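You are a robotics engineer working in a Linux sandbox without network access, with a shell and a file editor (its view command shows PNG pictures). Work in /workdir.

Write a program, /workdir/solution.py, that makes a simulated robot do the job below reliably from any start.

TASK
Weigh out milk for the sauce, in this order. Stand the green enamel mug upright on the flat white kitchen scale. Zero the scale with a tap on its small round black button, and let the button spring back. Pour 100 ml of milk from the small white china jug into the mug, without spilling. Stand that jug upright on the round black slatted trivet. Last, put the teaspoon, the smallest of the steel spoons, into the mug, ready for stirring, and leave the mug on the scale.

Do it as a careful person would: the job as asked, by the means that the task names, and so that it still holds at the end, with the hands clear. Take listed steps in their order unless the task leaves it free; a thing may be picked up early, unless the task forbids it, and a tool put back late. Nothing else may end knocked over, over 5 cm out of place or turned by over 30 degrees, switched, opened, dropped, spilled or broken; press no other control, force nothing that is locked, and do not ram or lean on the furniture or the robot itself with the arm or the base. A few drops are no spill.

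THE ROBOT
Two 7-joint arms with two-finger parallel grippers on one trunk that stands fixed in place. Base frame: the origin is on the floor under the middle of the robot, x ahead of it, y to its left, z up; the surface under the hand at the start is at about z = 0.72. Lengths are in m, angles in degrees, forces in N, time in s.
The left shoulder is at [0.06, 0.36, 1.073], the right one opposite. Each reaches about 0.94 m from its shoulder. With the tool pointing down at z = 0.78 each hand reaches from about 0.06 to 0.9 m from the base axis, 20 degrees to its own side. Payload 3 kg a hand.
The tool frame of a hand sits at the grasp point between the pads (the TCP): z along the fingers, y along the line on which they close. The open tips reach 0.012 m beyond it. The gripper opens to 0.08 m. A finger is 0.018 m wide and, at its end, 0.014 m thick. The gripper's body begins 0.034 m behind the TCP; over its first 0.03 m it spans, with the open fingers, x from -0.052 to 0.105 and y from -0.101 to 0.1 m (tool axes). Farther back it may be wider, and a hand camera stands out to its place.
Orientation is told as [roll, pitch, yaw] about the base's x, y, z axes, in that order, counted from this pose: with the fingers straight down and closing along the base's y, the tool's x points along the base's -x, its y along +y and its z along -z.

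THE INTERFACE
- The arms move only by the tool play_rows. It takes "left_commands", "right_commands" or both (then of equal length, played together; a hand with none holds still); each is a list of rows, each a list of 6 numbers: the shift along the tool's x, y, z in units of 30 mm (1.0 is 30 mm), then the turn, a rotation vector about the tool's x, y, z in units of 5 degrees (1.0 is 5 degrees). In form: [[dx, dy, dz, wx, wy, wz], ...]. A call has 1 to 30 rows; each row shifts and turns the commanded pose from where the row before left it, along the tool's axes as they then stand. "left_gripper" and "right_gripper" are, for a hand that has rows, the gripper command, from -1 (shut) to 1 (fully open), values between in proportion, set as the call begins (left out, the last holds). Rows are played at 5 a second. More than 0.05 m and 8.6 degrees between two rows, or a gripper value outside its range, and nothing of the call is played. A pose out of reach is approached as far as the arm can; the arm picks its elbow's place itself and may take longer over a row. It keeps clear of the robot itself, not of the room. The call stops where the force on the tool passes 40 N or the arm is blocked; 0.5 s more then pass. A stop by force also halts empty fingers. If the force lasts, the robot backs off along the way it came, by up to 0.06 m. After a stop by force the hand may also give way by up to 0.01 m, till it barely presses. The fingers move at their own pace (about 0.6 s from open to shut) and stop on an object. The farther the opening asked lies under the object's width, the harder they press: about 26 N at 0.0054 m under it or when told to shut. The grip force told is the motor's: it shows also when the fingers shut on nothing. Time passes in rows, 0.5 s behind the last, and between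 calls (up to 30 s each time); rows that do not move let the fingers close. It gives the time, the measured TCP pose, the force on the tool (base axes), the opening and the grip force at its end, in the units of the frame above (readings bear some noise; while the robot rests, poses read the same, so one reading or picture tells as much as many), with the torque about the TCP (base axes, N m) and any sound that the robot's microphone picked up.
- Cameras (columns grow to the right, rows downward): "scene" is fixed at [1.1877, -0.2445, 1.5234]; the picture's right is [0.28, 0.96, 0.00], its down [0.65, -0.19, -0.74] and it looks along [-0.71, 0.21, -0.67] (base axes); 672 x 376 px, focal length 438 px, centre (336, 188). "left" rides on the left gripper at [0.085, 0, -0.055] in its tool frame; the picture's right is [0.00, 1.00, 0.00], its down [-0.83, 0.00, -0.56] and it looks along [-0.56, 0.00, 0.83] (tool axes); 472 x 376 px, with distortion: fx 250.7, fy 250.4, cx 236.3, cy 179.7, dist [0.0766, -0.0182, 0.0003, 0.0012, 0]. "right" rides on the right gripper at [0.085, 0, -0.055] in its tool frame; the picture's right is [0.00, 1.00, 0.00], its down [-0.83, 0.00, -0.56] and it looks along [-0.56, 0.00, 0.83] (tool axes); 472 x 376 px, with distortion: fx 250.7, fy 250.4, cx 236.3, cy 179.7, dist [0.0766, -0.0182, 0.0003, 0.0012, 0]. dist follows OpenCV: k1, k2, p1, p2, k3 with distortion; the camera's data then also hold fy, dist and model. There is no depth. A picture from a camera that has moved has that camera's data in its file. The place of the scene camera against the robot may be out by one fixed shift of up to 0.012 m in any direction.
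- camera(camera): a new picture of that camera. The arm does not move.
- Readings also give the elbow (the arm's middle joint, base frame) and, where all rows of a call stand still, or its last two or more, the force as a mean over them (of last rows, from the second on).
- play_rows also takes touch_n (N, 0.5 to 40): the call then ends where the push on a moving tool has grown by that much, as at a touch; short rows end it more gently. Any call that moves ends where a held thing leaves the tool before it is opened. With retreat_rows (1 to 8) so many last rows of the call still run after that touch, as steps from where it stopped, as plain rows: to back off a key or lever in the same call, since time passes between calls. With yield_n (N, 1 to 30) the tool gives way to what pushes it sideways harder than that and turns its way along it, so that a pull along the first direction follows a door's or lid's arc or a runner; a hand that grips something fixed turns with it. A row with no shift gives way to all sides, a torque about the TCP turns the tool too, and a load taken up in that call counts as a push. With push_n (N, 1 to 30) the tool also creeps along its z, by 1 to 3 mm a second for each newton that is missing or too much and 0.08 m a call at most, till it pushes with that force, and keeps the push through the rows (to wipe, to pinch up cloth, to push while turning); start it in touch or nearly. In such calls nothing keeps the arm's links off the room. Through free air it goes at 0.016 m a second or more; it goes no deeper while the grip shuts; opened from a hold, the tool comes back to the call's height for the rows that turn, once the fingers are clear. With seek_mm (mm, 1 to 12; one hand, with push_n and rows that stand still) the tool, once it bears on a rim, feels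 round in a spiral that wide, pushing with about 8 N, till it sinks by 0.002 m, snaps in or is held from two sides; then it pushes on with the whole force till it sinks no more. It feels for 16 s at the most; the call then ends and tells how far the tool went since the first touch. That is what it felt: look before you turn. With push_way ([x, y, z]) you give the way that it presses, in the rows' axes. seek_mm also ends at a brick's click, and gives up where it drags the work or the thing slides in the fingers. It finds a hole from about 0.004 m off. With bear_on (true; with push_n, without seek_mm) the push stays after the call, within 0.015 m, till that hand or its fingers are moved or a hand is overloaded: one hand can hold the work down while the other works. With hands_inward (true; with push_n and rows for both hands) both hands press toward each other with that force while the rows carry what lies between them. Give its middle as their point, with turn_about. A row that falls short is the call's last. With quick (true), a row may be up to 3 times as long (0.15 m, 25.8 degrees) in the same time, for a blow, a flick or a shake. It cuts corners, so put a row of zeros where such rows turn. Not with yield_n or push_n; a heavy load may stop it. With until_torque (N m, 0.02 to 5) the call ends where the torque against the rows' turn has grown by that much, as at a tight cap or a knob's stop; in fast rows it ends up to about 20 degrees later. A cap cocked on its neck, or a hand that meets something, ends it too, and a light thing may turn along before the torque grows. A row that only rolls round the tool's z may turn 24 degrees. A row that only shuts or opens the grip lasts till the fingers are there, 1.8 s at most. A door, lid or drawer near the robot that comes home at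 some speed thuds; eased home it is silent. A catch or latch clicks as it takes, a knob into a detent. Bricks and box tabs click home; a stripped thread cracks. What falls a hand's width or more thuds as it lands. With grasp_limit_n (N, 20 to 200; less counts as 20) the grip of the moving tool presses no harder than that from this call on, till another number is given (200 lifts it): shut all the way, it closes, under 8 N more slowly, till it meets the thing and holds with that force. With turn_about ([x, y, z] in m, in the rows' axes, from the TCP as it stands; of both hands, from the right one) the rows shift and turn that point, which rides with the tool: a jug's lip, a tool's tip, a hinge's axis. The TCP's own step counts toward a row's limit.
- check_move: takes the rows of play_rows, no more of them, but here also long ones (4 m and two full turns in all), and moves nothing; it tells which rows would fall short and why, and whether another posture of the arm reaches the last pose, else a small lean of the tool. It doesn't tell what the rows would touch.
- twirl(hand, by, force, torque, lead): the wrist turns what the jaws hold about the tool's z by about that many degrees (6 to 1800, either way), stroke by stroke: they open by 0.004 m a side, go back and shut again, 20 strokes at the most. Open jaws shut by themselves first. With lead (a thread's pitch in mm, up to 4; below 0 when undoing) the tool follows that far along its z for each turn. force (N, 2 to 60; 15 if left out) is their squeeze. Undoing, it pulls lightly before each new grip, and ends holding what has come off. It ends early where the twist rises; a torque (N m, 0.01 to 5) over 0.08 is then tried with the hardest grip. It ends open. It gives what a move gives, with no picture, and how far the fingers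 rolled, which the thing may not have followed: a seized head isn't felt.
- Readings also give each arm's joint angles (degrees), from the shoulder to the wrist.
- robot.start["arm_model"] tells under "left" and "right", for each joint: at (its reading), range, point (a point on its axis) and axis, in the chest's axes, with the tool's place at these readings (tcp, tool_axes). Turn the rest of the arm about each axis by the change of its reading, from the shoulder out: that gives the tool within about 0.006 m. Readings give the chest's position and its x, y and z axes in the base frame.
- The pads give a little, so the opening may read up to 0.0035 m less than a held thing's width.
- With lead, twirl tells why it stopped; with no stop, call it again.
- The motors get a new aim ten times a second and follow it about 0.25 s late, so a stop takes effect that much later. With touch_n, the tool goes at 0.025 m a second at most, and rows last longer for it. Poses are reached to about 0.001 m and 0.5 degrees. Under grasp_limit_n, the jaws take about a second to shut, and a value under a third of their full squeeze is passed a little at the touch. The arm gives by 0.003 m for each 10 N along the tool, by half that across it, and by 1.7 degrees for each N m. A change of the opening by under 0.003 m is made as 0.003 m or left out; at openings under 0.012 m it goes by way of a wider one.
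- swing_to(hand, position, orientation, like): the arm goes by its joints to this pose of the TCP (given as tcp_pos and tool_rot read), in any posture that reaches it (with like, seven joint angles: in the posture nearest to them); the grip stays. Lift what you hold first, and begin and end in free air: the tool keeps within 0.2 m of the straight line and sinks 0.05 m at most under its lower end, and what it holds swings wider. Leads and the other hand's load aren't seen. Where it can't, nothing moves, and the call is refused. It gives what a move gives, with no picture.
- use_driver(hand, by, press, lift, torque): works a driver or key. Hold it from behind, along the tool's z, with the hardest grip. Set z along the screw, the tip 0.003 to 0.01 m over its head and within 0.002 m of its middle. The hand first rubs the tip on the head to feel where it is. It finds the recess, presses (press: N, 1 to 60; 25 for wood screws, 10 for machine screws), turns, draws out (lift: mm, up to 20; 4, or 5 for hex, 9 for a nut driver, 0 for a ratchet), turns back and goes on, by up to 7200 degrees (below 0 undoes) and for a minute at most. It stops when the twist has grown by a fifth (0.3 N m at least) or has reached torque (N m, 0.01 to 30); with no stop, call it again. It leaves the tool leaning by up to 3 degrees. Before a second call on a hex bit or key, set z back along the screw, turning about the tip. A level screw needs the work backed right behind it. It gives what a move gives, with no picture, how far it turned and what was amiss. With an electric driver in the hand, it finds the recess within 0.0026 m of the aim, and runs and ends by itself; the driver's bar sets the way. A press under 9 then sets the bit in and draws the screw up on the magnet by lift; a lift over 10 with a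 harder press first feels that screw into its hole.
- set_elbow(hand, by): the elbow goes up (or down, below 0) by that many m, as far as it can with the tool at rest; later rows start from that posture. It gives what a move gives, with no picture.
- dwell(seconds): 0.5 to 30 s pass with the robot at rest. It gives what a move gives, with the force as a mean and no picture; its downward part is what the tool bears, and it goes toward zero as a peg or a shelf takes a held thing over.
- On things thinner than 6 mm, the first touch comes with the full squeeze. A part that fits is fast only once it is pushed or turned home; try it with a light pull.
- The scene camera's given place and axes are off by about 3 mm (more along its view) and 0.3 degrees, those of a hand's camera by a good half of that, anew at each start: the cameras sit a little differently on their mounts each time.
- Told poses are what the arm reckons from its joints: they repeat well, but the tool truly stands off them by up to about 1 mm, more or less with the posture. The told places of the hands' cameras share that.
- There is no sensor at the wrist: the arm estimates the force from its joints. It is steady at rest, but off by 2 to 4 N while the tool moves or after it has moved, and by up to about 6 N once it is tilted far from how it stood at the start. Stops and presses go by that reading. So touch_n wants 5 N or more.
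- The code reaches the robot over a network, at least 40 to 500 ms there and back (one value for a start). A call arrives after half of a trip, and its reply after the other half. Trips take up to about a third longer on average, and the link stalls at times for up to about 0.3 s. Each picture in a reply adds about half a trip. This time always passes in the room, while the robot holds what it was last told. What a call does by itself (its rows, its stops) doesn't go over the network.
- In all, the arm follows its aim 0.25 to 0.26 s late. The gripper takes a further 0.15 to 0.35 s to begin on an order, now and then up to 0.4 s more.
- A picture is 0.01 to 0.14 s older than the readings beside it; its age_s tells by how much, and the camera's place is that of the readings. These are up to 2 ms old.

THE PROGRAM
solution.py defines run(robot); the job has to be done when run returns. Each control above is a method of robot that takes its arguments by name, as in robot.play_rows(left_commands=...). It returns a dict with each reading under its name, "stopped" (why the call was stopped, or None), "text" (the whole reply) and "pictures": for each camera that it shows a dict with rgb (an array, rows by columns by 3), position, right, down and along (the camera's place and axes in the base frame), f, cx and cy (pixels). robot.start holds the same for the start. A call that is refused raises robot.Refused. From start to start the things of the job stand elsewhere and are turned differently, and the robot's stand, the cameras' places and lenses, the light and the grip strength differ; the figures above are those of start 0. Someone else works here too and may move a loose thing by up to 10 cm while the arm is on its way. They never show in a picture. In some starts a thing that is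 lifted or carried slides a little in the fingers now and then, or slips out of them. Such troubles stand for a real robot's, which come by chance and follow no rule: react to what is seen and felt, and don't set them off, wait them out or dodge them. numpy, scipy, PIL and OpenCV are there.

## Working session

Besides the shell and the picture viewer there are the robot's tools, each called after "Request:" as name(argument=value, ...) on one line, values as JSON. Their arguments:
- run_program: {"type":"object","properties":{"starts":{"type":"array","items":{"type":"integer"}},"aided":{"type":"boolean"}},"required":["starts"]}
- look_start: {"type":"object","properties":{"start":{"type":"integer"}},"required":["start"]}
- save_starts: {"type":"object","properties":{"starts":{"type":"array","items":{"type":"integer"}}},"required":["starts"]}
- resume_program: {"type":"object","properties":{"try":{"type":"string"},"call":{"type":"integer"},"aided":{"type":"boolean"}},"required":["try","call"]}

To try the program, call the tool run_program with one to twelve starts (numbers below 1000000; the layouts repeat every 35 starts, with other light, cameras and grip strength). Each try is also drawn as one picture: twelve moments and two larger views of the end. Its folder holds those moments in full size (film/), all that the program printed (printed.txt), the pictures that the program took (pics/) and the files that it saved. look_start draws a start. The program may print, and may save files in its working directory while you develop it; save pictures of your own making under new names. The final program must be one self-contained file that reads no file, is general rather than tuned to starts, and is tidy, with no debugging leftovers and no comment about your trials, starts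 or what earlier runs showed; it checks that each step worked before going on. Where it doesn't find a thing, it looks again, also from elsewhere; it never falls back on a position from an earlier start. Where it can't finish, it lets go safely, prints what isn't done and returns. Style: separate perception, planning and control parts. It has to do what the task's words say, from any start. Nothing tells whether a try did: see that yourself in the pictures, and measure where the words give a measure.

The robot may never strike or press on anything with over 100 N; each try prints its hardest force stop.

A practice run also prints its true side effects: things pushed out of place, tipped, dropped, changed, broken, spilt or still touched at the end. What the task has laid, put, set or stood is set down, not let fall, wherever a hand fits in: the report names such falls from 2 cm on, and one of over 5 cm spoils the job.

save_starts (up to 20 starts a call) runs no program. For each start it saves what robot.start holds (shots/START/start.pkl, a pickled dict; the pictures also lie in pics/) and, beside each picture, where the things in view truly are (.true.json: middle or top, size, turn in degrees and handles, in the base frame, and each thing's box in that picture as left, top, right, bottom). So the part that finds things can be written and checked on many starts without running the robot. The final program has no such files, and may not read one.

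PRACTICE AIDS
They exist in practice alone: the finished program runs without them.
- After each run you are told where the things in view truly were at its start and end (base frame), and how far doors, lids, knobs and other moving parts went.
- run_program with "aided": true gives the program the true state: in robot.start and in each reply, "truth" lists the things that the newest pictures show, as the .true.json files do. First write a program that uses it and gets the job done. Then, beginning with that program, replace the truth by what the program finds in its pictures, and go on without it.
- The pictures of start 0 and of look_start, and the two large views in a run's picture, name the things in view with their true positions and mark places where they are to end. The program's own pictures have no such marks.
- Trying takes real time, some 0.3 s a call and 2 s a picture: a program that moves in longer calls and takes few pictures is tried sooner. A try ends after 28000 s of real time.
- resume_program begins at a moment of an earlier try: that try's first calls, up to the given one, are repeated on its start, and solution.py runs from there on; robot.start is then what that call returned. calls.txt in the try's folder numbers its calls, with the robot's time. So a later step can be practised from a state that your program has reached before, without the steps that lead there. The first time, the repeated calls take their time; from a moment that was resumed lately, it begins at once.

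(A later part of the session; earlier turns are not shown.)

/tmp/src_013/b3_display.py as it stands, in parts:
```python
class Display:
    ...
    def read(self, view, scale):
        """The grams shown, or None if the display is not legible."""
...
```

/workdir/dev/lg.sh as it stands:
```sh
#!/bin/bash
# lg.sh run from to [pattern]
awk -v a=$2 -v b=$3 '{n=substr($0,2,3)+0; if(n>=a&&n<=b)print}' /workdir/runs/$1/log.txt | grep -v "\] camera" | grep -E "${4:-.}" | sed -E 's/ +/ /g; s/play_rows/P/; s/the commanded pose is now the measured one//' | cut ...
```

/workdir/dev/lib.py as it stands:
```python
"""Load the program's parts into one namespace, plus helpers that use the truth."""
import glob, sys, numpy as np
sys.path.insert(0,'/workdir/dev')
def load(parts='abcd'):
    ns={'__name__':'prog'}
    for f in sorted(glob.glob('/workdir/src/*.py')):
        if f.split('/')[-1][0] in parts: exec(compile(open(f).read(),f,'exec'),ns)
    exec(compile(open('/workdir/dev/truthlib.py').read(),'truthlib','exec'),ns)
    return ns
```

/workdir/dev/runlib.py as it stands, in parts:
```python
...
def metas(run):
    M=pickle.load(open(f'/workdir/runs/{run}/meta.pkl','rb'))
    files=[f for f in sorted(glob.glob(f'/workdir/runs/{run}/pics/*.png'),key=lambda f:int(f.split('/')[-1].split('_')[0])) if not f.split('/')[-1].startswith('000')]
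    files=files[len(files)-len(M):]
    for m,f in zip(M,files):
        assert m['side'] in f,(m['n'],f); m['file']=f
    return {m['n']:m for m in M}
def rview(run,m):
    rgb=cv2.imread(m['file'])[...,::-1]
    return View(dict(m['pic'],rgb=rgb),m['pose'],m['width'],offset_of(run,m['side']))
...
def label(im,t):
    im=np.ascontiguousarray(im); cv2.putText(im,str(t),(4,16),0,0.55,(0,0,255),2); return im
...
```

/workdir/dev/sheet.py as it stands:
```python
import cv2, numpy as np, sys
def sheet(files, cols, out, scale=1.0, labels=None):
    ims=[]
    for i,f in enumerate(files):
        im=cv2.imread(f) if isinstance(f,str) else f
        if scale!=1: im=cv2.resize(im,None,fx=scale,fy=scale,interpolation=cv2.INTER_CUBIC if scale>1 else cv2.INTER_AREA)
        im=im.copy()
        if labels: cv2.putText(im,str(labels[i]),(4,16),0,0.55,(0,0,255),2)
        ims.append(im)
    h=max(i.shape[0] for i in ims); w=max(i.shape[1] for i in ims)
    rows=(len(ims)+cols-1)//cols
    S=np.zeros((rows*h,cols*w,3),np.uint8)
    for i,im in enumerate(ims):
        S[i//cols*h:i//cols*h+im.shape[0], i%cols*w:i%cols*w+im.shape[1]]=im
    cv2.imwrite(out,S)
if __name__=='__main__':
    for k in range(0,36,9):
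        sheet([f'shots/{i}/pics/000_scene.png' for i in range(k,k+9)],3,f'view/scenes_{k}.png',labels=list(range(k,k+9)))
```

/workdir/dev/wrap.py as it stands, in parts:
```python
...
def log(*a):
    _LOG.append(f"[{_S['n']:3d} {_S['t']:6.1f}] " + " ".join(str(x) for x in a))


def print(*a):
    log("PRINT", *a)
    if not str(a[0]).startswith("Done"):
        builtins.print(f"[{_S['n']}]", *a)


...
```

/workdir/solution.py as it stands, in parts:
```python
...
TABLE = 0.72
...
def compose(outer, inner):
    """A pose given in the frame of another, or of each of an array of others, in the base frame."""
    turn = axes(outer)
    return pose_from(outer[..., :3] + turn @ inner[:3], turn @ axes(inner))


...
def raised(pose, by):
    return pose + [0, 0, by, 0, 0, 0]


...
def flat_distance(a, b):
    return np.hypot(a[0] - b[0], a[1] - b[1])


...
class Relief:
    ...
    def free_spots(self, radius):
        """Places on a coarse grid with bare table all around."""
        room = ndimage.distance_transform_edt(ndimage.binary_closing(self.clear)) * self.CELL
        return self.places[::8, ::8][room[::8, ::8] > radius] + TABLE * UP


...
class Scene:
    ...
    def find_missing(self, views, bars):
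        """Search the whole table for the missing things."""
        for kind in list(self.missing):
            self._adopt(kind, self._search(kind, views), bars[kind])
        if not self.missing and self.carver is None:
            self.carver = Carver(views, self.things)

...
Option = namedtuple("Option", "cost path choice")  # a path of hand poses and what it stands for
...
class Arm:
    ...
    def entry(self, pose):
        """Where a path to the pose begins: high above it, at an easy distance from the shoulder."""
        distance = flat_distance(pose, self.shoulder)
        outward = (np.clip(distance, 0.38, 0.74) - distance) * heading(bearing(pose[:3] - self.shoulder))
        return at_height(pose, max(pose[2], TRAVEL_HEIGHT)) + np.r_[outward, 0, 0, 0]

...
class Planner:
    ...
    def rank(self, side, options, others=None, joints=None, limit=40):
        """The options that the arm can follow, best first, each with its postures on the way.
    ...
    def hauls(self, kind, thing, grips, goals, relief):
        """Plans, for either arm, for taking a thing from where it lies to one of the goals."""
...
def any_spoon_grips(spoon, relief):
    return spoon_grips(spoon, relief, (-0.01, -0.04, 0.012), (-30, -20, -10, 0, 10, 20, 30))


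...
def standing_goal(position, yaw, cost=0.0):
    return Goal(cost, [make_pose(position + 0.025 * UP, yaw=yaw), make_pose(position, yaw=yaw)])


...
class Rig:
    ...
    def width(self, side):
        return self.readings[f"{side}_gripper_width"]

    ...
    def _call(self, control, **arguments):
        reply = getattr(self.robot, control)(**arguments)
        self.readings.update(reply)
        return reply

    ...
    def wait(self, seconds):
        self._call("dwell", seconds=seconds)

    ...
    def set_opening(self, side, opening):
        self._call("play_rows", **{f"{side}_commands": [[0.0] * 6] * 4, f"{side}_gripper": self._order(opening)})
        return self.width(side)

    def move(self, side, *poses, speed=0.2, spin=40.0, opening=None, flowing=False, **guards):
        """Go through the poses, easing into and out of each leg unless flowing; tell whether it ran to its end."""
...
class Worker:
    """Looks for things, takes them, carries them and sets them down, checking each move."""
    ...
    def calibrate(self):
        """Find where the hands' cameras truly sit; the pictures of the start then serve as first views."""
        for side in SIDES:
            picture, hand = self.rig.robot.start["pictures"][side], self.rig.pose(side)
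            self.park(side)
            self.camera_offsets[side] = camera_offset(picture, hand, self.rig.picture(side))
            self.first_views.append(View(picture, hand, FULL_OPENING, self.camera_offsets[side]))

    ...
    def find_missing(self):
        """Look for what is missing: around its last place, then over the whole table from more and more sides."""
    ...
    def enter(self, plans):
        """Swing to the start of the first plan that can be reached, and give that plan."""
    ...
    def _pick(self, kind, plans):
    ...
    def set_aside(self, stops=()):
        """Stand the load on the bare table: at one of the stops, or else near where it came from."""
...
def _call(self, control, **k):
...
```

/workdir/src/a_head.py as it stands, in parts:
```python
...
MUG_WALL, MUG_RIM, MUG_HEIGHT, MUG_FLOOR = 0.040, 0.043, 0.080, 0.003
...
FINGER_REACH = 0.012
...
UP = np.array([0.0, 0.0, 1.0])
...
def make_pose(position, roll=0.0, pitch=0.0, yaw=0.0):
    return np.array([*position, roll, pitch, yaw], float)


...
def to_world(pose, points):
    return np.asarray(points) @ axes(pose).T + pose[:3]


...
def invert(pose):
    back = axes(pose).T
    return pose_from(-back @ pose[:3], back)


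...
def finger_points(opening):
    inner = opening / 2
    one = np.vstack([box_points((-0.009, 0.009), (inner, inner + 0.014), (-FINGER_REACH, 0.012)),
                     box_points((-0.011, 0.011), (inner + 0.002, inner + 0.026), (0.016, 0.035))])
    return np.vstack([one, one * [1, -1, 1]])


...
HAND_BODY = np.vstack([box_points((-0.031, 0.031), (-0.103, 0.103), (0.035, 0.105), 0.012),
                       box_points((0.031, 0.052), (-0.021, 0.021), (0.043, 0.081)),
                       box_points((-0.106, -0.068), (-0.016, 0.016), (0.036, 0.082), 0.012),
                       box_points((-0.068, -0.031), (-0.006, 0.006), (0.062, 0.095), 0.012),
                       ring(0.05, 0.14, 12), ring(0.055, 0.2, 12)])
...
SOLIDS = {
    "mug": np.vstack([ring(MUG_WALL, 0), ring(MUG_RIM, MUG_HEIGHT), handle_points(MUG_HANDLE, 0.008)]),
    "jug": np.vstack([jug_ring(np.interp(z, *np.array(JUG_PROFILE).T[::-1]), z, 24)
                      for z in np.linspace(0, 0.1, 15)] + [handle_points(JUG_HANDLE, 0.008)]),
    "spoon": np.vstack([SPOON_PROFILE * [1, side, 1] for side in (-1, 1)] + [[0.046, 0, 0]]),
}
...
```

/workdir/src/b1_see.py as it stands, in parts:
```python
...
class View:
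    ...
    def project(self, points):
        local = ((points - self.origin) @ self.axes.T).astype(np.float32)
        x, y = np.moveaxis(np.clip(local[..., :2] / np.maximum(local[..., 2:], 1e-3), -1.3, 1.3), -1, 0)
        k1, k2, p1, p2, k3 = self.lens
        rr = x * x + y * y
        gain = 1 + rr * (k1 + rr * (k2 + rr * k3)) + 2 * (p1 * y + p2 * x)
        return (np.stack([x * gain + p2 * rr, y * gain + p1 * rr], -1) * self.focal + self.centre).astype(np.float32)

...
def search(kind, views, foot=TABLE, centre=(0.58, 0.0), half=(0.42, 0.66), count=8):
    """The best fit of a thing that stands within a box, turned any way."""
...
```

View /workdir/view/a.png

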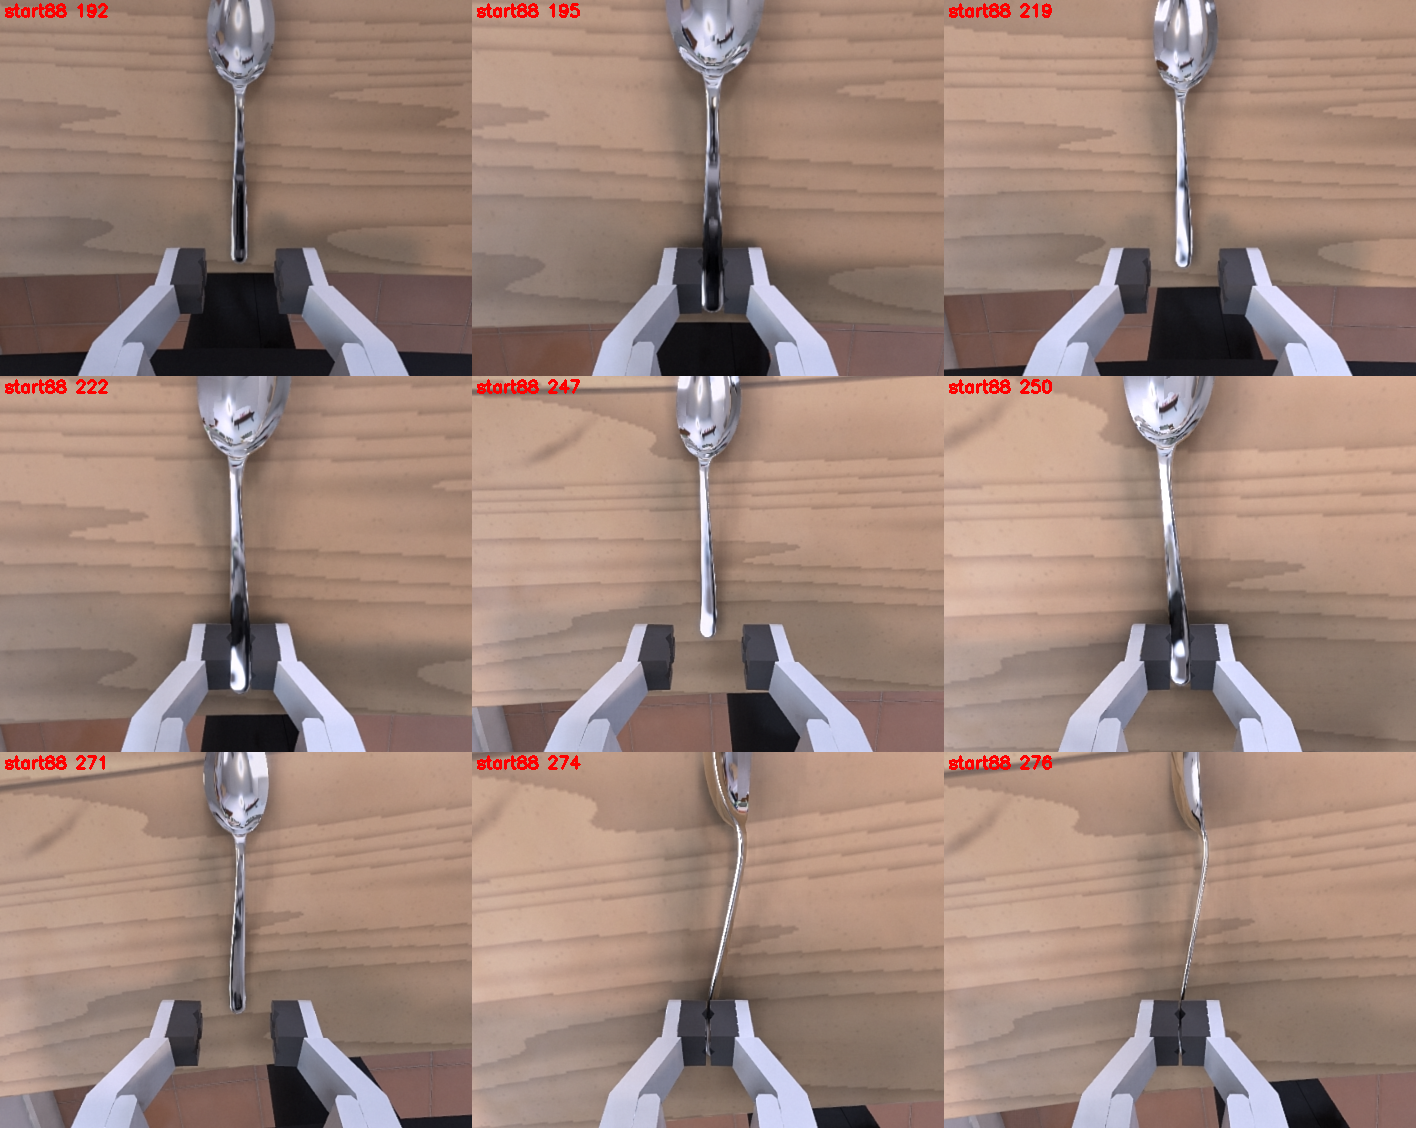

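```bash
cd /workdir/dev && cat > t_spoonlog.py <<'EOF'
import re,glob,sys
for f in sorted(sum([glob.glob(f'/workdir/runs/{p}*/log.txt') for p in sys.argv[1:]],[])):
    L=open(f).read().splitlines(); run=f.split('/')[-2]
    plan=None; cur=None; tilt=None; out=[]
    slides=0
    for i,l in enumerate(L):
        n=int(l[1:4]) if l[1:4].strip().isdigit() else 0; t=float(l[5:11]) if n else 0
        m=re.search(r'PLAN (\w+) ([\d.]+) of \d+ \[([^\]]*)\] \[',l)
        if m: plan=[float(x) for x in m[3].split()]
        m=re.search(r'SEE spoon.*tilt (\d+)',l)
        if m: tilt=m[1]
        if "_gripper': -1.0}" in l and 'play_rows' in l and ' 4 {' in l and any('SEE spoon' in x for x in L[i-5:i]):
            w=re.search(r' w ([\d.]+) g ([\d.]+) F \[[^,]*,[^,]*, ([-\d.]+)',l)
            cur=[n,t,f'x {plan[0]:.3f} roll {plan[3]:.0f} pitch {plan[4]:.0f} face {plan[5]:.0f} tilt {tilt} w {w[1]} g {w[2]} Fz {w[3]}']
        elif cur and 'held thing left' in l or cur and 'slipped' in l: print(run,cur[0],cur[2],f'DROP after {t-cur[1]:.0f}s'); cur=None
        elif cur and re.search(r"play_rows \w+ 4 \{'\w+_gripper'",l): print(run,cur[0],cur[2],f'released after {t-cur[1]:.0f}s'); cur=None
EOF
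python t_spoonlog.py 012 013 014 017
```

```text
012_start0 233 x -0.048 roll 0 pitch 10 face 180 tilt 0 w 0.0082 g 26.9 Fz 0.2 released after 23s
012_start13 202 x -0.050 roll 0 pitch 20 face 180 tilt 0 w 0.0078 g 44.7 Fz -0.8 released after 22s
012_start24 205 x -0.048 roll 0 pitch 10 face 180 tilt 0 w 0.0079 g 38.1 Fz 1.5 released after 20s
012_start9 196 x -0.050 roll 0 pitch 20 face 180 tilt 0 w 0.0083 g 20.5 Fz 1.0 released after 29s
013_start37 219 x -0.050 roll 0 pitch 20 face 180 tilt 0 w 0.0082 g 28.7 Fz -0.2 DROP after 8s
013_start37 245 x -0.050 roll 8 pitch 20 face 180 tilt 18 w 0.0 g 22.3 Fz -0.2 released after 2s
013_start37 259 x -0.050 roll 0 pitch 20 face 180 tilt 0 w 0.008 g 29.1 Fz -0.5 released after 22s
013_start40 194 x 0.046 roll 8 pitch 0 face 0 tilt 0 w 0.0051 g 26.9 Fz 10.2 released after 3s
013_start40 212 x 0.044 roll 8 pitch -10 face 0 tilt 18 w 0.0273 g 27.3 Fz 1.2 released after 29s
013_start40 243 x -0.050 roll 0 pitch 20 face 180 tilt 0 w 0.0081 g 26.9 Fz 0.9 released after 23s
013_start52 228 x 0.004 roll 0 pitch -20 face 180 tilt 0 w 0.0053 g 26.7 Fz 1.5 released after 23s
013_start52 273 x -0.050 roll 0 pitch 20 face 180 tilt 13 w 0.0024 g 25.6 Fz 15.4 released after 3s
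013_start52 336 x -0.050 roll 0 pitch 20 face 180 tilt 13 w 0.0 g 19.9 Fz 3.3 released after 2s
013_start55 217 x -0.050 roll 0 pitch 20 face 180 tilt 0 w 0.0081 g 29.9 Fz -0.2 released after 29s
013_start58 197 x 0.004 roll 0 pitch 20 face 0 tilt 0 w 0.0049 g 35.1 Fz 1.1 released after 23s
013_start60 208 x 0.004 roll 0 pitch 20 face 0 tilt 0 w 0.0049 g 37.0 Fz 2.7 released after 18s
013_start60 234 x -0.050 roll 0 pitch 20 face 180 tilt 0 w 0.0081 g 37.3 Fz 1.2 released after 22s
013_start62 233 x -0.050 roll 0 pitch 20 face 180 tilt 0 w 0.0079 g 43.0 Fz 2.2 released after 26s
013_start68 195 x -0.052 roll 0 pitch 30 face 180 tilt 0 w 0.008 g 33.6 Fz 2.2 released after 30s
014_start37 244 x -0.050 roll 0 pitch 20 face 180 tilt 0 w 0.008 g 28.6 Fz 1.1 released after 21s
014_start38 177 x -0.002 roll 0 pitch 10 face 180 tilt 0 w 0.0049 g 37.1 Fz -0.1 DROP after 3s
014_start38 201 x -0.002 roll 0 pitch 10 face 180 tilt 3 w 0.0052 g 37.3 Fz -0.4 released after 18s
014_start38 221 x -0.050 roll 0 pitch 20 face 180 tilt 0 w 0.0078 g 37.3 Fz 0.0 released after 22s
014_start40 190 x -0.052 roll -8 pitch 30 face 180 tilt 0 w 0.0 g 18.5 Fz 2.5 released after 2s
014_start40 208 x -0.052 roll -8 pitch 30 face 180 tilt 5 w 0.0 g 18.6 Fz 4.1 released after 2s
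014_start40 226 x -0.052 roll -8 pitch 30 face 180 tilt 5 w 0.0 g 18.3 Fz 2.1 released after 2s
014_start40 244 x -0.052 roll -8 pitch 30 face 180 tilt 5 w 0.0 g 20.7 Fz 3.7 released after 2s
014_start40 262 x 0.044 roll -8 pitch 10 face 180 tilt 5 w 0.0051 g 27.1 Fz 7.5 released after 20s
014_start40 283 x -0.050 roll 0 pitch 20 face 180 tilt 18 w 0.0077 g 26.5 Fz 2.0 released after 22s
014_start41 206 x 0.050 roll 0 pitch -20 face 180 tilt 0 w 0.0274 g 29.0 Fz 0.5 DROP after 4s
014_start41 236 x 0.050 roll 0 pitch -20 face 180 tilt 13 w 0.0269 g 29.3 Fz 2.0 DROP after 9s
014_start43 258 x -0.050 roll 0 pitch 20 face 180 tilt 0 w 0.008 g 32.1 Fz 3.0 released after 26s
014_start50 219 x -0.050 roll 0 pitch 20 face 180 tilt 0 w 0.0078 g 35.4 Fz 2.1 released after 29s
014_start52 200 x 0.004 roll 0 pitch -20 face 180 tilt 0 w 0.0053 g 26.1 Fz 2.1 DROP after 7s
014_start55 200 x -0.050 roll 0 pitch 20 face 180 tilt 0 w 0.0081 g 29.6 Fz -0.8 released after 29s
014_start58 184 x 0.004 roll 0 pitch 20 face 0 tilt 0 w 0.0051 g 34.8 Fz 1.4 released after 22s
014_start58 207 x -0.050 roll 0 pitch 20 face 180 tilt 0 w 0.0078 g 34.6 Fz 1.2 DROP after 12s
014_start58 238 x -0.050 roll 0 pitch 20 face 180 tilt 0 w 0.0078 g 35.0 Fz -0.8 released after 21s
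014_start60 271 x 0.004 roll 0 pitch -20 face 180 tilt 0 w 0.0049 g 36.7 Fz 3.7 released after 18s
014_start60 294 x -0.050 roll 0 pitch 20 face 180 tilt 0 w 0.0078 g 36.8 Fz 0.7 released after 21s
014_start62 200 x -0.050 roll 0 pitch 20 face 180 tilt 0 w 0.0079 g 43.4 Fz 1.7 released after 25s
014_start68 194 x -0.048 roll 0 pitch 10 face 180 tilt 0 w 0.008 g 34.3 Fz 1.6 released after 28s
017_start70 183 x -0.048 roll 0 pitch 20 face 180 tilt 0 w 0.008 g 30.4 Fz 0.5 DROP after 12s
017_start70 209 x -0.048 roll 0 pitch 20 face 180 tilt 0 w 0.008 g 30.4 Fz 2.5 released after 24s
017_start71 178 x -0.046 roll 0 pitch -10 face 0 tilt 0 w 0.0083 g 22.1 Fz 0.9 released after 22s
017_start74 194 x -0.050 roll 0 pitch 30 face 180 tilt 0 w 0.008 g 45.5 Fz 2.5 released after 37s
017_start77 217 x -0.050 roll 0 pitch 30 face 180 tilt 0 w 0.0079 g 33.8 Fz -2.9 released after 22s
017_start79 171 x -0.048 roll 0 pitch 20 face 180 tilt 0 w 0.008 g 28.4 Fz 0.4 released after 23s
017_start80 163 x -0.050 roll 0 pitch 30 face 180 tilt 0 w 0.0081 g 25.7 Fz -0.2 released after 25s
017_start81 168 x -0.044 roll 0 pitch -0 face 180 tilt 0 w 0.0083 g 24.6 Fz 1.4 released after 25s
017_start82 193 x -0.006 roll 0 pitch 20 face 0 tilt 13 w 0.0057 g 27.3 Fz 1.5 released after 18s
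017_start82 215 x -0.050 roll 0 pitch 30 face 180 tilt 18 w 0.0078 g 26.4 Fz 1.8 DROP after 5s
017_start82 242 x -0.048 roll 0 pitch 20 face 180 tilt 13 w 0.0022 g 26.9 Fz 3.4 released after 21s
017_start83 244 x -0.048 roll 0 pitch 20 face 180 tilt 0 w 0.008 g 36.1 Fz 0.1 released after 19s
017_start84 169 x -0.046 roll 0 pitch -10 face 0 tilt 0 w 0.008 g 25.8 Fz 2.0 released after 24s
017_start86 172 x -0.008 roll 0 pitch -10 face 180 tilt 0 w 0.0059 g 42.5 Fz 1.5 released after 15s
017_start86 193 x -0.048 roll 0 pitch 20 face 180 tilt 0 w 0.0079 g 43.3 Fz -0.5 released after 22s
017_start88 173 x -0.006 roll 0 pitch 20 face 0 tilt 0 w 0.006 g 24.1 Fz -0.2 released after 22s
017_start88 194 x -0.048 roll 0 pitch 20 face 180 tilt 0 w 0.0082 g 25.0 Fz 1.1 DROP after 8s
017_start88 221 x -0.048 roll 0 pitch 20 face 180 tilt 13 w 0.0077 g 24.8 Fz -0.3 DROP after 8s
017_start88 249 x -0.048 roll 0 pitch 20 face 180 tilt 13 w 0.0077 g 24.8 Fz 0.9 DROP after 2s
017_start88 273 x -0.048 roll 0 pitch 20 face 180 tilt 18 w 0.0017 g 24.6 Fz 10.5 DROP after 14s
```

```bash
cd /workdir/dev && cat > t_slides.py <<'EOF'
from runlib import *
names={'spoon':'teaspoon','mug':'enamel mug','jug':'milk jug'}
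for d in sorted(sum([glob.glob(f'/workdir/runs/{p}*') for p in sys.argv[2:]],[])):
    run=d.split('/')[-1]
    try: M=pickle.load(open(d+'/meta.pkl','rb'))
    except Exception: continue
    ref={}; out=[]
    for m in M:
        if not m['load']: ref={}; continue
        side,kind=m['load'][:2]; t=m['truth'].get(names[kind])
        if kind not in sys.argv[1] or not t or 'handles' not in t: continue
        H=invert(m['poses'][side]); c=to_world(H,np.array(t['centre'])); h=to_world(H,np.array(t['handles'][0]))
        if kind in ref:
            dc=c-ref[kind][0]; dh=h-ref[kind][1]
            if np.linalg.norm(dc)>0.0035: out.append(f"{m['n']}:{kind} dc {(dc*1000).round()} dh {(dh*1000).round()}"); ref[kind]=(c,h)
        else: ref[kind]=(c,h)
    if out: print(run,'; '.join(out)[:700])
EOF
python t_slides.py spoon,mug,jug 013 014 017
```

```text
013_start37 93:jug dc [  5.  -3. -73.] dh [  5.  -4. -72.]; 227:spoon dc [   9.   -5. -129.] dh [  11.   -5. -133.]
013_start38 25:mug dc [  24.  123. -125.] dh [  18.   76. -165.]
013_start41 91:jug dc [  4.   5. -51.] dh [  3.   4. -51.]
013_start62 76:jug dc [  9.  -3. -68.] dh [  9.  -2. -68.]
014_start37 91:jug dc [  1.   5. -20.] dh [  0.   8. -23.]; 254:spoon dc [ 2.  1. -3.] dh [ 0.  1. -2.]
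014_start41 37:mug dc [ 1.  1. -4.] dh [ 1.  1. -5.]; 212:spoon dc [-17.  18. -44.] dh [-18.  12. -43.]; 244:spoon dc [-18.  13. -53.] dh [-18.  11. -53.]
014_start52 208:spoon dc [-28. -28. -91.] dh [-28. -29. -91.]
014_start58 216:spoon dc [  31.  -12. -187.] dh [  32.  -15. -205.]; 245:spoon dc [  3.   1. -10.] dh [ 2.  0. -7.]
014_start62 208:spoon dc [ 3.  2. -8.] dh [ 2.  1. -5.]
017_start70 191:spoon dc [ 14.  13. -87.] dh [ 15.  12. -95.]
017_start74 202:spoon dc [ 2.  2. -3.] dh [ 1.  2. -3.]
017_start77 171:jug dc [  4.  -0. -45.] dh [  5.  -0. -45.]
017_start82 24:mug dc [-0.  3. -3.] dh [-0.  3. -5.]; 223:spoon dc [ 26.   7. -23.] dh [ 27.   5. -26.]
017_start88 202:spoon dc [ 25.  24. -26.] dh [ 25.  23. -27.]; 229:spoon dc [ 17.  30. -34.] dh [ 19.  29. -38.]; 282:spoon dc [ -43.    6. -157.] dh [ -47.    6. -179.]
```

```bash
cd /workdir/dev && cat > t_final.py <<'EOF'
from runlib import *
ims=[]
for d in sorted(sum([glob.glob(f'/workdir/runs/{p}*') for p in sys.argv[1:]],[])):
    run=d.split('/')[-1]; L=open(d+'/log.txt').read().splitlines()
    ns_=[int(l[1:4]) for l in L if re.search(r'READ 1[2-3]\d',l)]
    if not ns_: continue
    m=metas(run)[ns_[-1]]; v=rview(run,m); c=v.project(m['things']['mug'][:3]+0.07*UP).astype(int)
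    im=cv2.copyMakeBorder(v.rgb[...,::-1].astype(np.uint8),100,100,100,100,0)[c[1]:c[1]+200,c[0]:c[0]+200]
    ims.append(label(im,run[4:]))
sheet(ims,7,'/workdir/view/a.png')
EOF
python t_final.py 014 017; cat ../src/b2_relief.py
```

```text
class Relief:
    """Heights of what stands on the table, and where its top is bare."""

    CELL = 0.005
    CORNER = np.array([0.1, -0.8])
    SHAPE = (200, 320)
    CLEARANCE = 0.02  # under what is carried
    ROUTE_LEGS = 10
    places = np.dstack([*(np.indices(SHAPE) * CELL + CORNER[:, None, None]), np.zeros(SHAPE)])

    def __init__(self, heights, clear):
        self.heights, self.clear = heights, clear

    @classmethod
    def cells(cls, points):
        index = np.round((np.asarray(points)[..., :2] - cls.CORNER) / cls.CELL).astype(int)
        return tuple(np.moveaxis(np.clip(index, 0, np.array(cls.SHAPE) - 1), -1, 0))

    def with_things(self, things):
        """A copy that also holds the given things, with sloping margins around everything."""
        heights, clear = self.heights.copy(), self.clear.copy()
        for kind, pose in sorted(things.items(), key=lambda item: item[1][2]):
            local = (self.places - pose[:3] * [1, 1, 0]) @ axes(make_pose((0, 0, 0), yaw=pose[5]))
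            for x, radius, top in FOOTPRINTS[kind]:
                inside = np.hypot(local[..., 0] - x, local[..., 1]) < radius
                heights[inside], clear[inside] = pose[2] + top, False
        offsets = np.hypot(*(np.indices((9, 9)) - 4)) * self.CELL
        return Relief(ndimage.grey_dilation(heights, structure=-4 * np.maximum(0, offsets - 0.003)), clear)

    def gap(self, points):
        """Least height of the points over what is under them."""
        return (points[:, 2] - self.heights[self.cells(points)]).min()

    @cache
    def floor(self, kind):
        """The height at which a thing, turned any way, can be carried over each cell."""
        tops = np.maximum(self.heights, TABLE + 0.03 * ~ndimage.binary_closing(self.clear, iterations=2))
        spans = [(2 * round(radius / self.CELL) + 1, height) for radius, height in UNDERSIDES[kind]]
        return self.CLEARANCE + np.max([cv2.dilate(tops, cv2.getStructuringElement(cv2.MORPH_ELLIPSE, (span, span)))
                                        - height for span, height in spans], 0)

    @cache
    def routes(self, kind, start, end):
        """Costs and waypoints of the straight way, and of a bent one if that stays lower and over bare table."""
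        shares, way = np.linspace(0, 1, 4 * self.ROUTE_LEGS + 1)[:, None], np.subtract(end, start)
        routes = []
        for bend in (0, -0.12, 0.12, -0.25, 0.25, -0.4, 0.4):
            line = start + shares * way + bend * np.sin(np.pi * shares) * np.cross(UP, way)
            line[:, 2] = ndimage.maximum_filter1d(self.floor(kind)[self.cells(line)], 9)
            cost = 20 * (line[:, 2].mean() - TABLE) + 1 - self.clear[self.cells(line)].mean() + abs(bend)
            routes.append((cost, line[::4]))
        return [routes[i] for i in {0, np.argmin([cost for cost, _ in routes])}]

    def free_spots(self, radius):
        """Places on a coarse grid with bare table all around."""
        room = ndimage.distance_transform_edt(ndimage.binary_closing(self.clear)) * self.CELL
        return self.places[::8, ::8][room[::8, ::8] > radius] + TABLE * UP


class Carver:
    """Builds the relief of the clutter: the space through which no view sees bare table."""

    LEVELS = TABLE + np.arange(0.0, 0.091, 0.01)

    def __init__(self, views, things):
        ground = Relief.places + TABLE * UP
        shown = sum(view.sample(view.tones, ground)[..., 3] > 0.999 for view in views)
        bare = sum(view.sample(view.wood * view.tones[..., 3], ground) > 0.5 for view in views)
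        broad = ndimage.binary_opening(bare > 0.74 * shown, iterations=5)
        parts = ndimage.label(broad)[0]
        largest = np.argwhere(parts == np.bincount(parts[broad], minlength=1).argmax())
        hull = cv2.convexHull(largest[:, ::-1].astype(np.int32))
        self.top = cv2.fillConvexPoly(np.zeros(Relief.SHAPE, np.uint8), hull, 1) > 0
        self.inland = ndimage.binary_erosion(np.maximum.accumulate(self.top), iterations=8, border_value=1)
        self.free, self.filled = np.zeros((2, len(self.LEVELS), *Relief.SHAPE))
        for view in views:
            self.add(view, things)

    def add(self, view, things):
        verdicts = view.verdicts(things)
        for free, filled, z in zip(self.free, self.filled, self.LEVELS):
            points = Relief.places + z * UP
            behind = view.origin + (points - view.origin) * (view.origin[2] - TABLE) / max(view.origin[2] - z, 0.01)
            votes = view.sample(verdicts, points)
            free += votes < -0.9
            filled += (votes > 0.1) & self.inland[Relief.cells(behind)]

    def relief(self):
        solid = (self.filled > 1 + 3 * self.free) & self.inland
        heights = np.where(solid, self.LEVELS[:, None, None] + 0.01, TABLE).max(0)
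        heights = ndimage.grey_opening(heights, 3)
        return Relief(heights, self.top & (self.filled[0] <= 1.5 * self.free[0]) & (heights <= TABLE))
```

View /workdir/view/a.png

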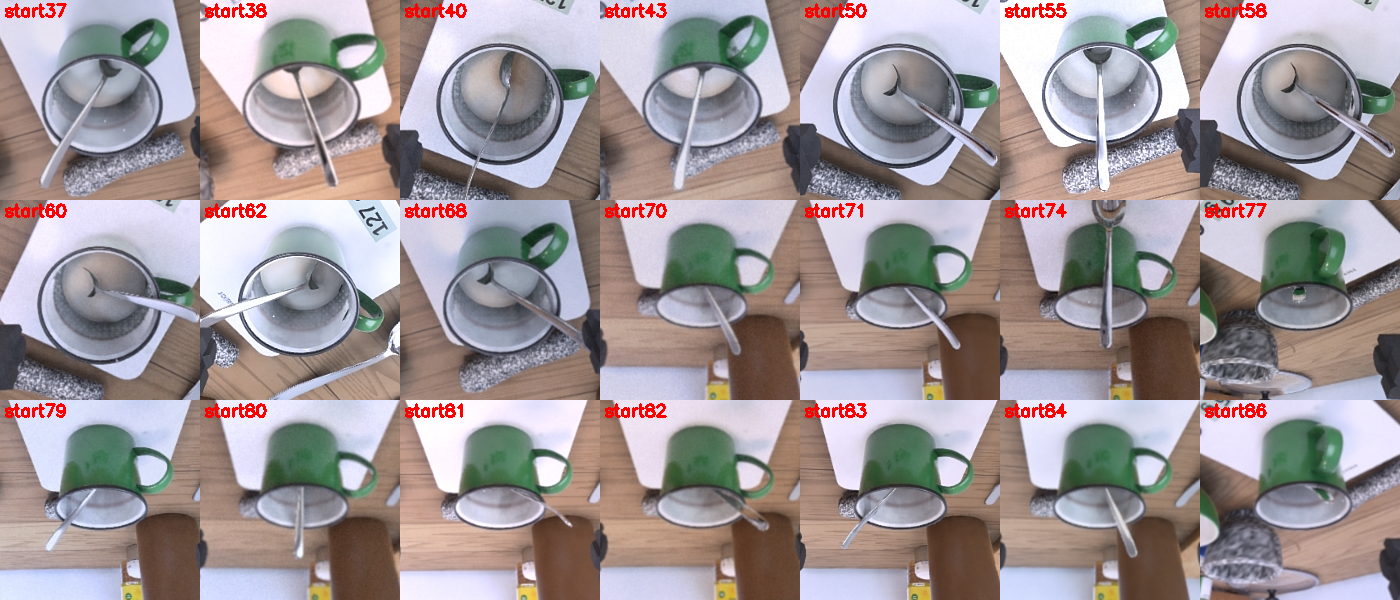

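```bash
cd /workdir/dev && python - <<'EOF'
import re,glob,numpy as np
for f in sorted(glob.glob('/workdir/runs/01[347]*/log.txt')):
    out=[]
    for l in open(f):
        m=re.match(r'\[ *(\d+).*HOLD (mug|jug) ([-\d.]+) \[([^\]]*)\] err \[([^\]]*)\] \[([^\]]*)\] tilt (\d+)',l)
        if m:
            e=np.array(m[5].split(),float); a=np.array(m[6].split(),float)
            if np.linalg.norm(e)>5.5 and np.linalg.norm(e)<40: out.append(f'{m[1]}:{m[2]} s{m[3]} e{e.round().astype(int)} a{a.round().astype(int)[:2]} t{m[7]}')
    if out: print(f.split('/')[-2],len(out),' | '.join(out[:6]))
EOF
W=170 ./lg.sh 017_start82 17 34 'HOLD|P |SEE|STOP'
```

```text
013_start38 3 18:mug s0.55 e[ 0  2 -8] a[1 1] t0 | 20:mug s0.7 e[ 0  2 -6] a[1 1] t1 | 22:mug s0.68 e[ 0  1 -6] a[1 1] t1
013_start40 6 18:mug s0.48 e[-1  2 -7] a[ 2 -1] t0 | 20:mug s0.63 e[ 0  1 -7] a[ 2 -1] t0 | 22:mug s0.64 e[-1  1 -7] a[ 2 -1] t0 | 24:mug s0.61 e[ 0  1 -8] a[ 2 -1] t0 | 26:mug s0.59 e[ 0  2 -7] a[ 2 -1] t0 | 28:mug s0.59 e[ 0  2 -7] a[ 2 -1] t0
013_start43 6 18:mug s0.44 e[ 3  3 -5] a[-1 -2] t0 | 20:mug s0.59 e[ 3  3 -4] a[-1 -2] t0 | 22:mug s0.59 e[ 3  3 -4] a[-1 -2] t0 | 24:mug s0.56 e[ 2  4 -5] a[-1 -2] t0 | 26:mug s0.58 e[ 0  3 -6] a[-1 -2] t0 | 28:mug s0.58 e[ 0  4 -5] a[-1 -2] t0
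013_start52 6 18:mug s0.52 e[ 0 -2 -8] a[-2  1] t0 | 20:mug s0.66 e[-1 -1 -7] a[-2  1] t0 | 22:mug s0.69 e[-1 -2 -6] a[-2  1] t0 | 24:mug s0.62 e[-1  0 -6] a[-1  1] t1 | 26:mug s0.63 e[ 0  1 -6] a[-2  1] t1 | 28:mug s0.58 e[ 0  1 -7] a[-2  1] t1
013_start55 6 18:mug s0.52 e[ 0  1 -8] a[ 1 -2] t0 | 20:mug s0.66 e[ 0  1 -7] a[ 1 -1] t1 | 22:mug s0.67 e[ 0  0 -7] a[ 1 -1] t1 | 24:mug s0.64 e[ 0  0 -7] a[ 1 -2] t1 | 26:mug s0.66 e[ 1  2 -8] a[ 1 -2] t0 | 28:mug s0.61 e[ 1  1 -7] a[ 1 -2] t0
013_start62 1 18:mug s0.56 e[ 0  1 -6] a[ 0 -2] t0
013_start68 6 18:mug s0.49 e[ 1 -1 -6] a[2 0] t0 | 20:mug s0.63 e[ 1 -2 -6] a[2 0] t1 | 22:mug s0.62 e[ 1 -2 -5] a[2 0] t1 | 24:mug s0.61 e[ 2  0 -6] a[2 0] t1 | 26:mug s0.51 e[ 0  3 -6] a[2 0] t1 | 28:mug s0.5 e[ 0  3 -5] a[2 0] t1
014_start37 9 20:mug s0.49 e[ 0  2 -6] a[-2  0] t0 | 22:mug s0.65 e[ 0  2 -6] a[-2  0] t0 | 91:jug s0.4 e[20  5  6] a[ 0 11] t6 | 99:jug s0.3 e[ 3  2 18] a[0 4] t4 | 101:jug s0.3 e[ 4  2 18] a[0 5] t5 | 119:mug s0.53 e[ 1  0 -6] a[ 0 -2] t0
014_start38 3 20:mug s0.55 e[ 0  0 -6] a[1 1] t0 | 22:mug s0.69 e[ 0  0 -6] a[1 1] t0 | 24:mug s0.58 e[ 0  0 -6] a[1 2] t0
014_start40 4 21:mug s0.49 e[-1  1 -7] a[-1  2] t0 | 23:mug s0.59 e[ 0  1 -6] a[-1  2] t0 | 25:mug s0.61 e[-1  2 -7] a[-1  1] t0 | 27:mug s0.62 e[ 0  1 -7] a[-1  2] t0
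014_start41 2 35:mug s0.65 e[ 0  0 -6] a[-1  2] t0 | 43:mug s0.56 e[ 1  1 -6] a[-1  2] t1
014_start43 20 26:mug s0.48 e[ 1  1 -8] a[-2  0] t0 | 28:mug s0.63 e[ 2  1 -7] a[-1  0] t1 | 30:mug s0.64 e[ 2  0 -7] a[-1  0] t1 | 32:mug s0.59 e[ 0  0 -8] a[-2  0] t1 | 34:mug s0.59 e[-1  0 -8] a[-2  0] t1 | 48:mug s0.39 e[ 2  1 -6] a[ 0 -2] t0
014_start50 5 30:mug s0.41 e[ 0 -1 -7] a[-1 -2] t0 | 32:mug s0.55 e[ 0 -1 -6] a[-1 -2] t1 | 34:mug s0.55 e[-1 -1 -6] a[-1 -2] t1 | 36:mug s0.55 e[ 0  0 -6] a[-1 -2] t1 | 38:mug s0.55 e[ 0  0 -6] a[-1 -2] t1
014_start52 2 20:mug s0.52 e[ 0 -2 -6] a[-2  1] t0 | 24:mug s0.61 e[ 0  2 -6] a[-2  1] t1
014_start58 2 20:mug s0.48 e[-1  3 -5] a[-1 -2] t0 | 24:mug s0.58 e[-1  2 -5] a[-1 -1] t1
014_start62 1 20:mug s0.56 e[ 0  0 -6] a[ 0 -2] t0
014_start68 5 20:mug s0.58 e[ 0  0 -7] a[ 0 -2] t0 | 22:mug s0.73 e[ 1  0 -6] a[ 0 -2] t0 | 24:mug s0.71 e[ 0  0 -7] a[ 0 -2] t0 | 26:mug s0.72 e[ 1  1 -6] a[ 0 -2] t0 | 28:mug s0.74 e[ 1  1 -7] a[ 0 -2] t0
017_start71 5 21:mug s0.48 e[-2  1 -6] a[-1  1] t0 | 23:mug s0.62 e[-2  1 -6] a[-1  1] t0 | 25:mug s0.6 e[-2  1 -6] a[-1  1] t0 | 27:mug s0.57 e[-1  2 -5] a[-1  2] t0 | 29:mug s0.56 e[ 0  2 -5] a[-1  2] t0
017_start79 3 20:mug s0.5 e[ 0  0 -6] a[ 1 -2] t0 | 24:mug s0.64 e[ 0  0 -6] a[ 1 -2] t1 | 29:mug s0.58 e[ 0 -1 -6] a[ 1 -2] t0
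017_start82 6 20:mug s0.53 e[-1 -1 -6] a[-1 -1] t0 | 24:mug s0.42 e[-5 -5 10] a[1 2] t10 | 26:mug s0.44 e[-7 -3  2] a[1 1] t11 | 28:mug s0.52 e[-7 -3  2] a[1 1] t11 | 30:mug s0.51 e[-6  0  0] a[-1 -1] t12 | 32:mug s0.5 e[-7 -1  0] a[-1 -1] t12
017_start83 11 32:mug s0.45 e[-2  1 -6] a[ 1 -2] t0 | 34:mug s0.61 e[-2  0 -5] a[ 1 -2] t0 | 36:mug s0.61 e[-3  0 -6] a[ 1 -2] t1 | 38:mug s0.58 e[-1  2 -5] a[ 1 -2] t1 | 84:mug s0.42 e[ 0  3 -6] a[-2  1] t0 | 86:mug s0.57 e[ 0  2 -5] a[-2  1] t1
017_start84 3 21:mug s0.47 e[-2  2 -6] a[ 1 -2] t0 | 25:mug s0.58 e[-1  2 -6] a[ 1 -2] t0 | 27:mug s0.59 e[-1  2 -6] a[ 1 -2] t0
[ 17 52.6] SEE mug 0.81 [ 0.4056 0.1726 0.72 0. -0. 157.3939] err [-1. 2.1 0. ] [0. 0. 1.4] tilt 0
[ 20 57.7] HOLD mug 0.53 [ -0.0174 -0.035 0.0712 0. -1.4803 150. ] err [-1.3 -1. -6.2] [-0.6 -1.1 1.3] tilt 0
[ 22 59.9] HOLD mug 0.59 [ -0.0204 -0.0333 0.0869 0. 1.4511 150. ] err [-3. -3.3 2.8] [0.7 1.5 3.3] tilt 6
[ 24 63.5] HOLD mug 0.42 [ -0.0204 -0.0333 0.0869 0. 1.4511 150. ] err [-4.8 -4.9 9.9] [0.7 1.5 4.3] tilt 10
[ 26 69.2] HOLD mug 0.44 [ -0.0199 -0.0336 0.0935 0. 4.0527 150. ] err [-7.1 -3. 1.8] [0.6 1.3 3.9] tilt 11
[ 28 71.2] HOLD mug 0.52 [ -0.0199 -0.0336 0.0935 0. 4.0527 150. ] err [-6.6 -2.8 1.8] [0.7 1.2 3.9] tilt 11
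[ 30 72.8] HOLD mug 0.51 [ -0.0199 -0.0336 0.0935 0. 4.0527 150. ] err [-6.2 -0.5 -0.5] [-0.7 -0.9 3.9] tilt 12
[ 32 74.8] HOLD mug 0.5 [ -0.0199 -0.0336 0.0935 0. 4.0527 150. ] err [-7.1 -0.6 -0.5] [-0.7 -0.8 3.9] tilt 12
```

```bash
cd /workdir/dev && cat > t_sg.py <<'EOF'
from lib import load
globals().update(load('abc'))
np.set_printoptions(precision=3,suppress=True,linewidth=200)
for x in (0.0,-0.012,-0.022,-0.032,-0.044):
  for facing in (180,0):
    row=[]
    for lean in (0,10,20,30,40):
        hand = make_pose((x - FINGER_REACH * np.sin(np.radians(lean)), 0, 0), 0, -lean * np.cos(np.radians(facing)), facing)
        hand[2] = 0.0005 - to_world(hand, finger_points(0.028))[:, 2].min()
        low=to_world(hand,HAND_BODY)[:,2].min()
        pts = to_world(hand, np.vstack([HAND_BODY, finger_points(0.018)])); gaps=[]
        for slope in (52,56, 62, 68, 74):
            pose = make_pose((0, 0, 0), pitch=slope)
            points = to_world(pose, SOLIDS["spoon"])
            sunk = points[points[:, 2] < points[:, 2].min() + MUG_HEIGHT]
            room = np.sqrt((MUG_WALL - 0.007) ** 2 - sunk[:, 1] ** 2)
            pose[:3] = (room - sunk[:, 0]).min(), 0, MUG_FLOOR + 0.002 - points[:, 2].min()
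            around = to_world(pose, pts)
            gaps.append(round(1000*np.hypot(np.hypot(around[:, 0], around[:, 1]) - MUG_WALL, np.maximum(0, around[:, 2] - MUG_HEIGHT)).min()))
        row.append(f'L{lean} low {low*1000:.0f} {gaps}')
    print(x,facing,' | '.join(row))
EOF
python t_sg.py
```

```text
0.0 180 L0 low 48 [0, 0, 0, 1, 0] | L10 low 43 [1, 1, 0, 1, 1] | L20 low 37 [1, 0, 0, 2, 0] | L30 low 27 [5, 4, 2, 4, 3] | L40 low 15 [5, 6, 6, 8, 6]
0.0 0 L0 low 48 [0, 0, 0, 1, 0] | L10 low 31 [1, 1, 0, 1, 1] | L20 low 12 [1, 0, 0, 2, 0] | L30 low -6 [5, 4, 2, 4, 3] | L40 low -25 [5, 6, 6, 8, 6]
-0.012 180 L0 low 48 [0, 1, 0, 1, 0] | L10 low 43 [1, 1, 2, 3, 4] | L20 low 37 [1, 4, 7, 9, 9] | L30 low 27 [1, 5, 10, 14, 11] | L40 low 15 [2, 5, 10, 15, 12]
-0.012 0 L0 low 48 [0, 0, 0, 1, 0] | L10 low 31 [0, 1, 2, 3, 4] | L20 low 12 [1, 4, 7, 9, 9] | L30 low -6 [1, 5, 10, 14, 11] | L40 low -25 [2, 5, 10, 15, 12]
-0.022 180 L0 low 48 [1, 2, 2, 3, 8] | L10 low 43 [1, 2, 6, 8, 13] | L20 low 37 [0, 2, 10, 17, 17] | L30 low 27 [1, 1, 10, 17, 17] | L40 low 15 [0, 1, 10, 17, 17]
-0.022 0 L0 low 48 [0, 1, 2, 3, 8] | L10 low 31 [1, 2, 6, 8, 13] | L20 low 12 [0, 2, 10, 17, 17] | L30 low -6 [1, 1, 10, 17, 17] | L40 low -25 [0, 1, 10, 17, 17]
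-0.032 180 L0 low 48 [0, 1, 5, 4, 8] | L10 low 43 [1, 3, 11, 15, 17] | L20 low 37 [1, 4, 13, 19, 22] | L30 low 27 [0, 6, 15, 20, 22] | L40 low 15 [2, 7, 16, 21, 23]
-0.032 0 L0 low 48 [0, 0, 2, 4, 8] | L10 low 31 [1, 3, 11, 15, 17] | L20 low 12 [1, 4, 13, 19, 22] | L30 low -6 [0, 6, 15, 20, 22] | L40 low -25 [2, 7, 16, 21, 23]
-0.044 180 L0 low 48 [0, 1, 4, 10, 15] | L10 low 43 [1, 3, 11, 18, 25] | L20 low 37 [5, 10, 18, 25, 30] | L30 low 27 [7, 12, 20, 27, 31] | L40 low 15 [9, 15, 23, 29, 33]
-0.044 0 L0 low 48 [2, 1, 2, 9, 15] | L10 low 31 [3, 7, 15, 19, 26] | L20 low 12 [5, 10, 18, 25, 30] | L30 low -6 [7, 12, 20, 27, 31] | L40 low -25 [9, 15, 23, 29, 33]
```

```bash
cd /workdir && cat dev/truthlib.py | head -40 && cat src/*.py dev/truthlib.py > solution.py && cat >> solution.py <<'EOF'


def run(robot):
    np.set_printoptions(precision=3, suppress=True)
    w = Worker(robot); rig = w.rig
    w.calibrate(); w.find_missing()
    relief = w.scene.relief(without="spoon")
    spot = min(relief.free_spots(0.085), key=lambda s: flat_distance(s, (0.45, 0.3)))
    goals = [standing_goal(spot, 0.0)]
    for _ in range(3):
        try:
            w.find_missing()
            w._pick("spoon", w.planner.hauls("spoon", w.things["spoon"], any_spoon_grips(w.things["spoon"], relief), lambda *_: goals, relief))
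            w.set_aside(goals); break
        except Setback as e: print(e)
    side = "left"
    def tru():
        r = rig._call("camera", camera=side)
        t = [t for t in r["truth"] if t["name"] == "teaspoon"]
        return t[0] if t else None
    def grip(x, lean):
        hand = make_pose((x - FINGER_REACH * np.sin(np.radians(lean)), 0, 0), 0, lean, 180)
        hand[2] = 0.0005 - to_world(hand, finger_points(0.028))[:, 2].min()
        return hand
    spoon = w.things["spoon"]
    g = compose(spoon, grip(-0.022, 25))
    w.enter(w.planner.rank(side, [Option(0, np.array([w.planner.arms[side].entry(g), raised(g, 0.1), g]), None)]))
    rig.move(side, raised(g, 0.06), opening=0.028)
    for x, roll in [(-0.012, 18), (-0.022, 18), (-0.022, -18), (-0.032, -18), (-0.032, 18), (-0.012, -18), (-0.022, 18), (-0.044, 0), (-0.022, 0)]:
        t = tru()
        if not t: print("lost"); break
        spoon = make_pose((*t["centre"][:2], TABLE), yaw=t["yaw"]); hand = grip(x, 25); g = compose(spoon, hand)
        rig.move(side, raised(g, 0.03), speed=0.1, opening=0.028); rig.move(side, g, speed=0.025, touch_n=8)
        wd = rig.set_opening(side, 0); out = [f"x {x} tilt0 {t['tilt']} w {wd} g {rig.readings['left_grasp_force']}"]
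        home = make_pose(spot, yaw=0)
        ok = wd > 0.0005 and rig.move(side, raised(g, 0.02), speed=0.04)
        if ok:
            t = tru(); out.append(f"lift {t and t['tilt']}")
            ok = rig.move(side, compose(make_pose(spot + 0.09 * UP, pitch=62), hand), compose(raised(home, 0.02), hand), speed=0.08, spin=25)
            rig.wait(8)
            t = tru(); out.append(f"back {t and t['tilt']} w {rig.width(side)} ok {ok}")
        if ok and rig.width(side) > 0.0005:
            r = roll if t["tilt"] < 8 else 0
            rig.move(side, compose(make_pose(spot + 0.006 * UP, roll=r), hand), speed=0.03)
        rig.set_opening(side, 0.028)
        rig.move(side, raised(compose(home, hand), 0.05), speed=0.08)
        print(*out)
EOF
```

```text
TRUE_NAMES = {"mug": "enamel mug", "jug": "milk jug", "spoon": "teaspoon", "scale": "kitchen scale", "trivet": "trivet"}


CLUSTER = {"kitchen scale": (-0.018, 0, 0.17, 0.22, -90, 0.738), "ladle": (0.017, 0.255, 0.309, 0.082, 180, 0.807),
           "groundnut bowl": (-0.068, -0.195, 0.15, 0.148, 180, 0.788), "mortar": (0.082, -0.22, 0.13, 0.127, 180, 0.81),
           "serving spoon": (0.017, 0.155, 0.268, 0.057, 180, 0.742), "salt dish": (0.042, -0.365, 0.09, 0.088, 180, 0.766),
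           "pestle": (0.132, -0.015, 0.15, 0.04, 90, 0.759), "utensil crock": (0.257, 0.125, 0.11, 0.11, 0, 0.88),
           "bowl of boiled managu": (0.0, -0.55, 0.2, 0.2, 0, 0.8)}


def completed(T):
    T = dict(T)
    pan = T["kitchen scale pan"]["top"]
    for name, (dx, dy, a, b, yaw, top) in CLUSTER.items():
        T.setdefault(name, {"centre": [pan[0] + dx, pan[1] + dy, 0], "size": [a, b], "yaw": yaw, "foot_top_z": [TABLE, top]})
    return T


def true_pose(T, kind):
    t = T.get(TRUE_NAMES[kind])
    if t is None:
        return None
    yaw = t["yaw"]
    if kind == "trivet":
        c = t.get("centre", t.get("top"))
        return make_pose((c[0], c[1], TABLE))
    c, foot = np.array(t["centre"], float), t["foot_top_z"][0]
    if kind == "mug":
        c = c - 0.016 * heading(yaw)
    if kind == "jug":
        c, yaw = c - 0.0175 * heading(yaw), yaw + 180
    if kind == "scale":
        yaw += 90
    return make_pose((c[0], c[1], foot), yaw=wrap(yaw))


def true_relief(T):
    relief = Relief(np.full(Relief.SHAPE, TABLE), np.zeros(Relief.SHAPE, bool))
    P = relief.places
```

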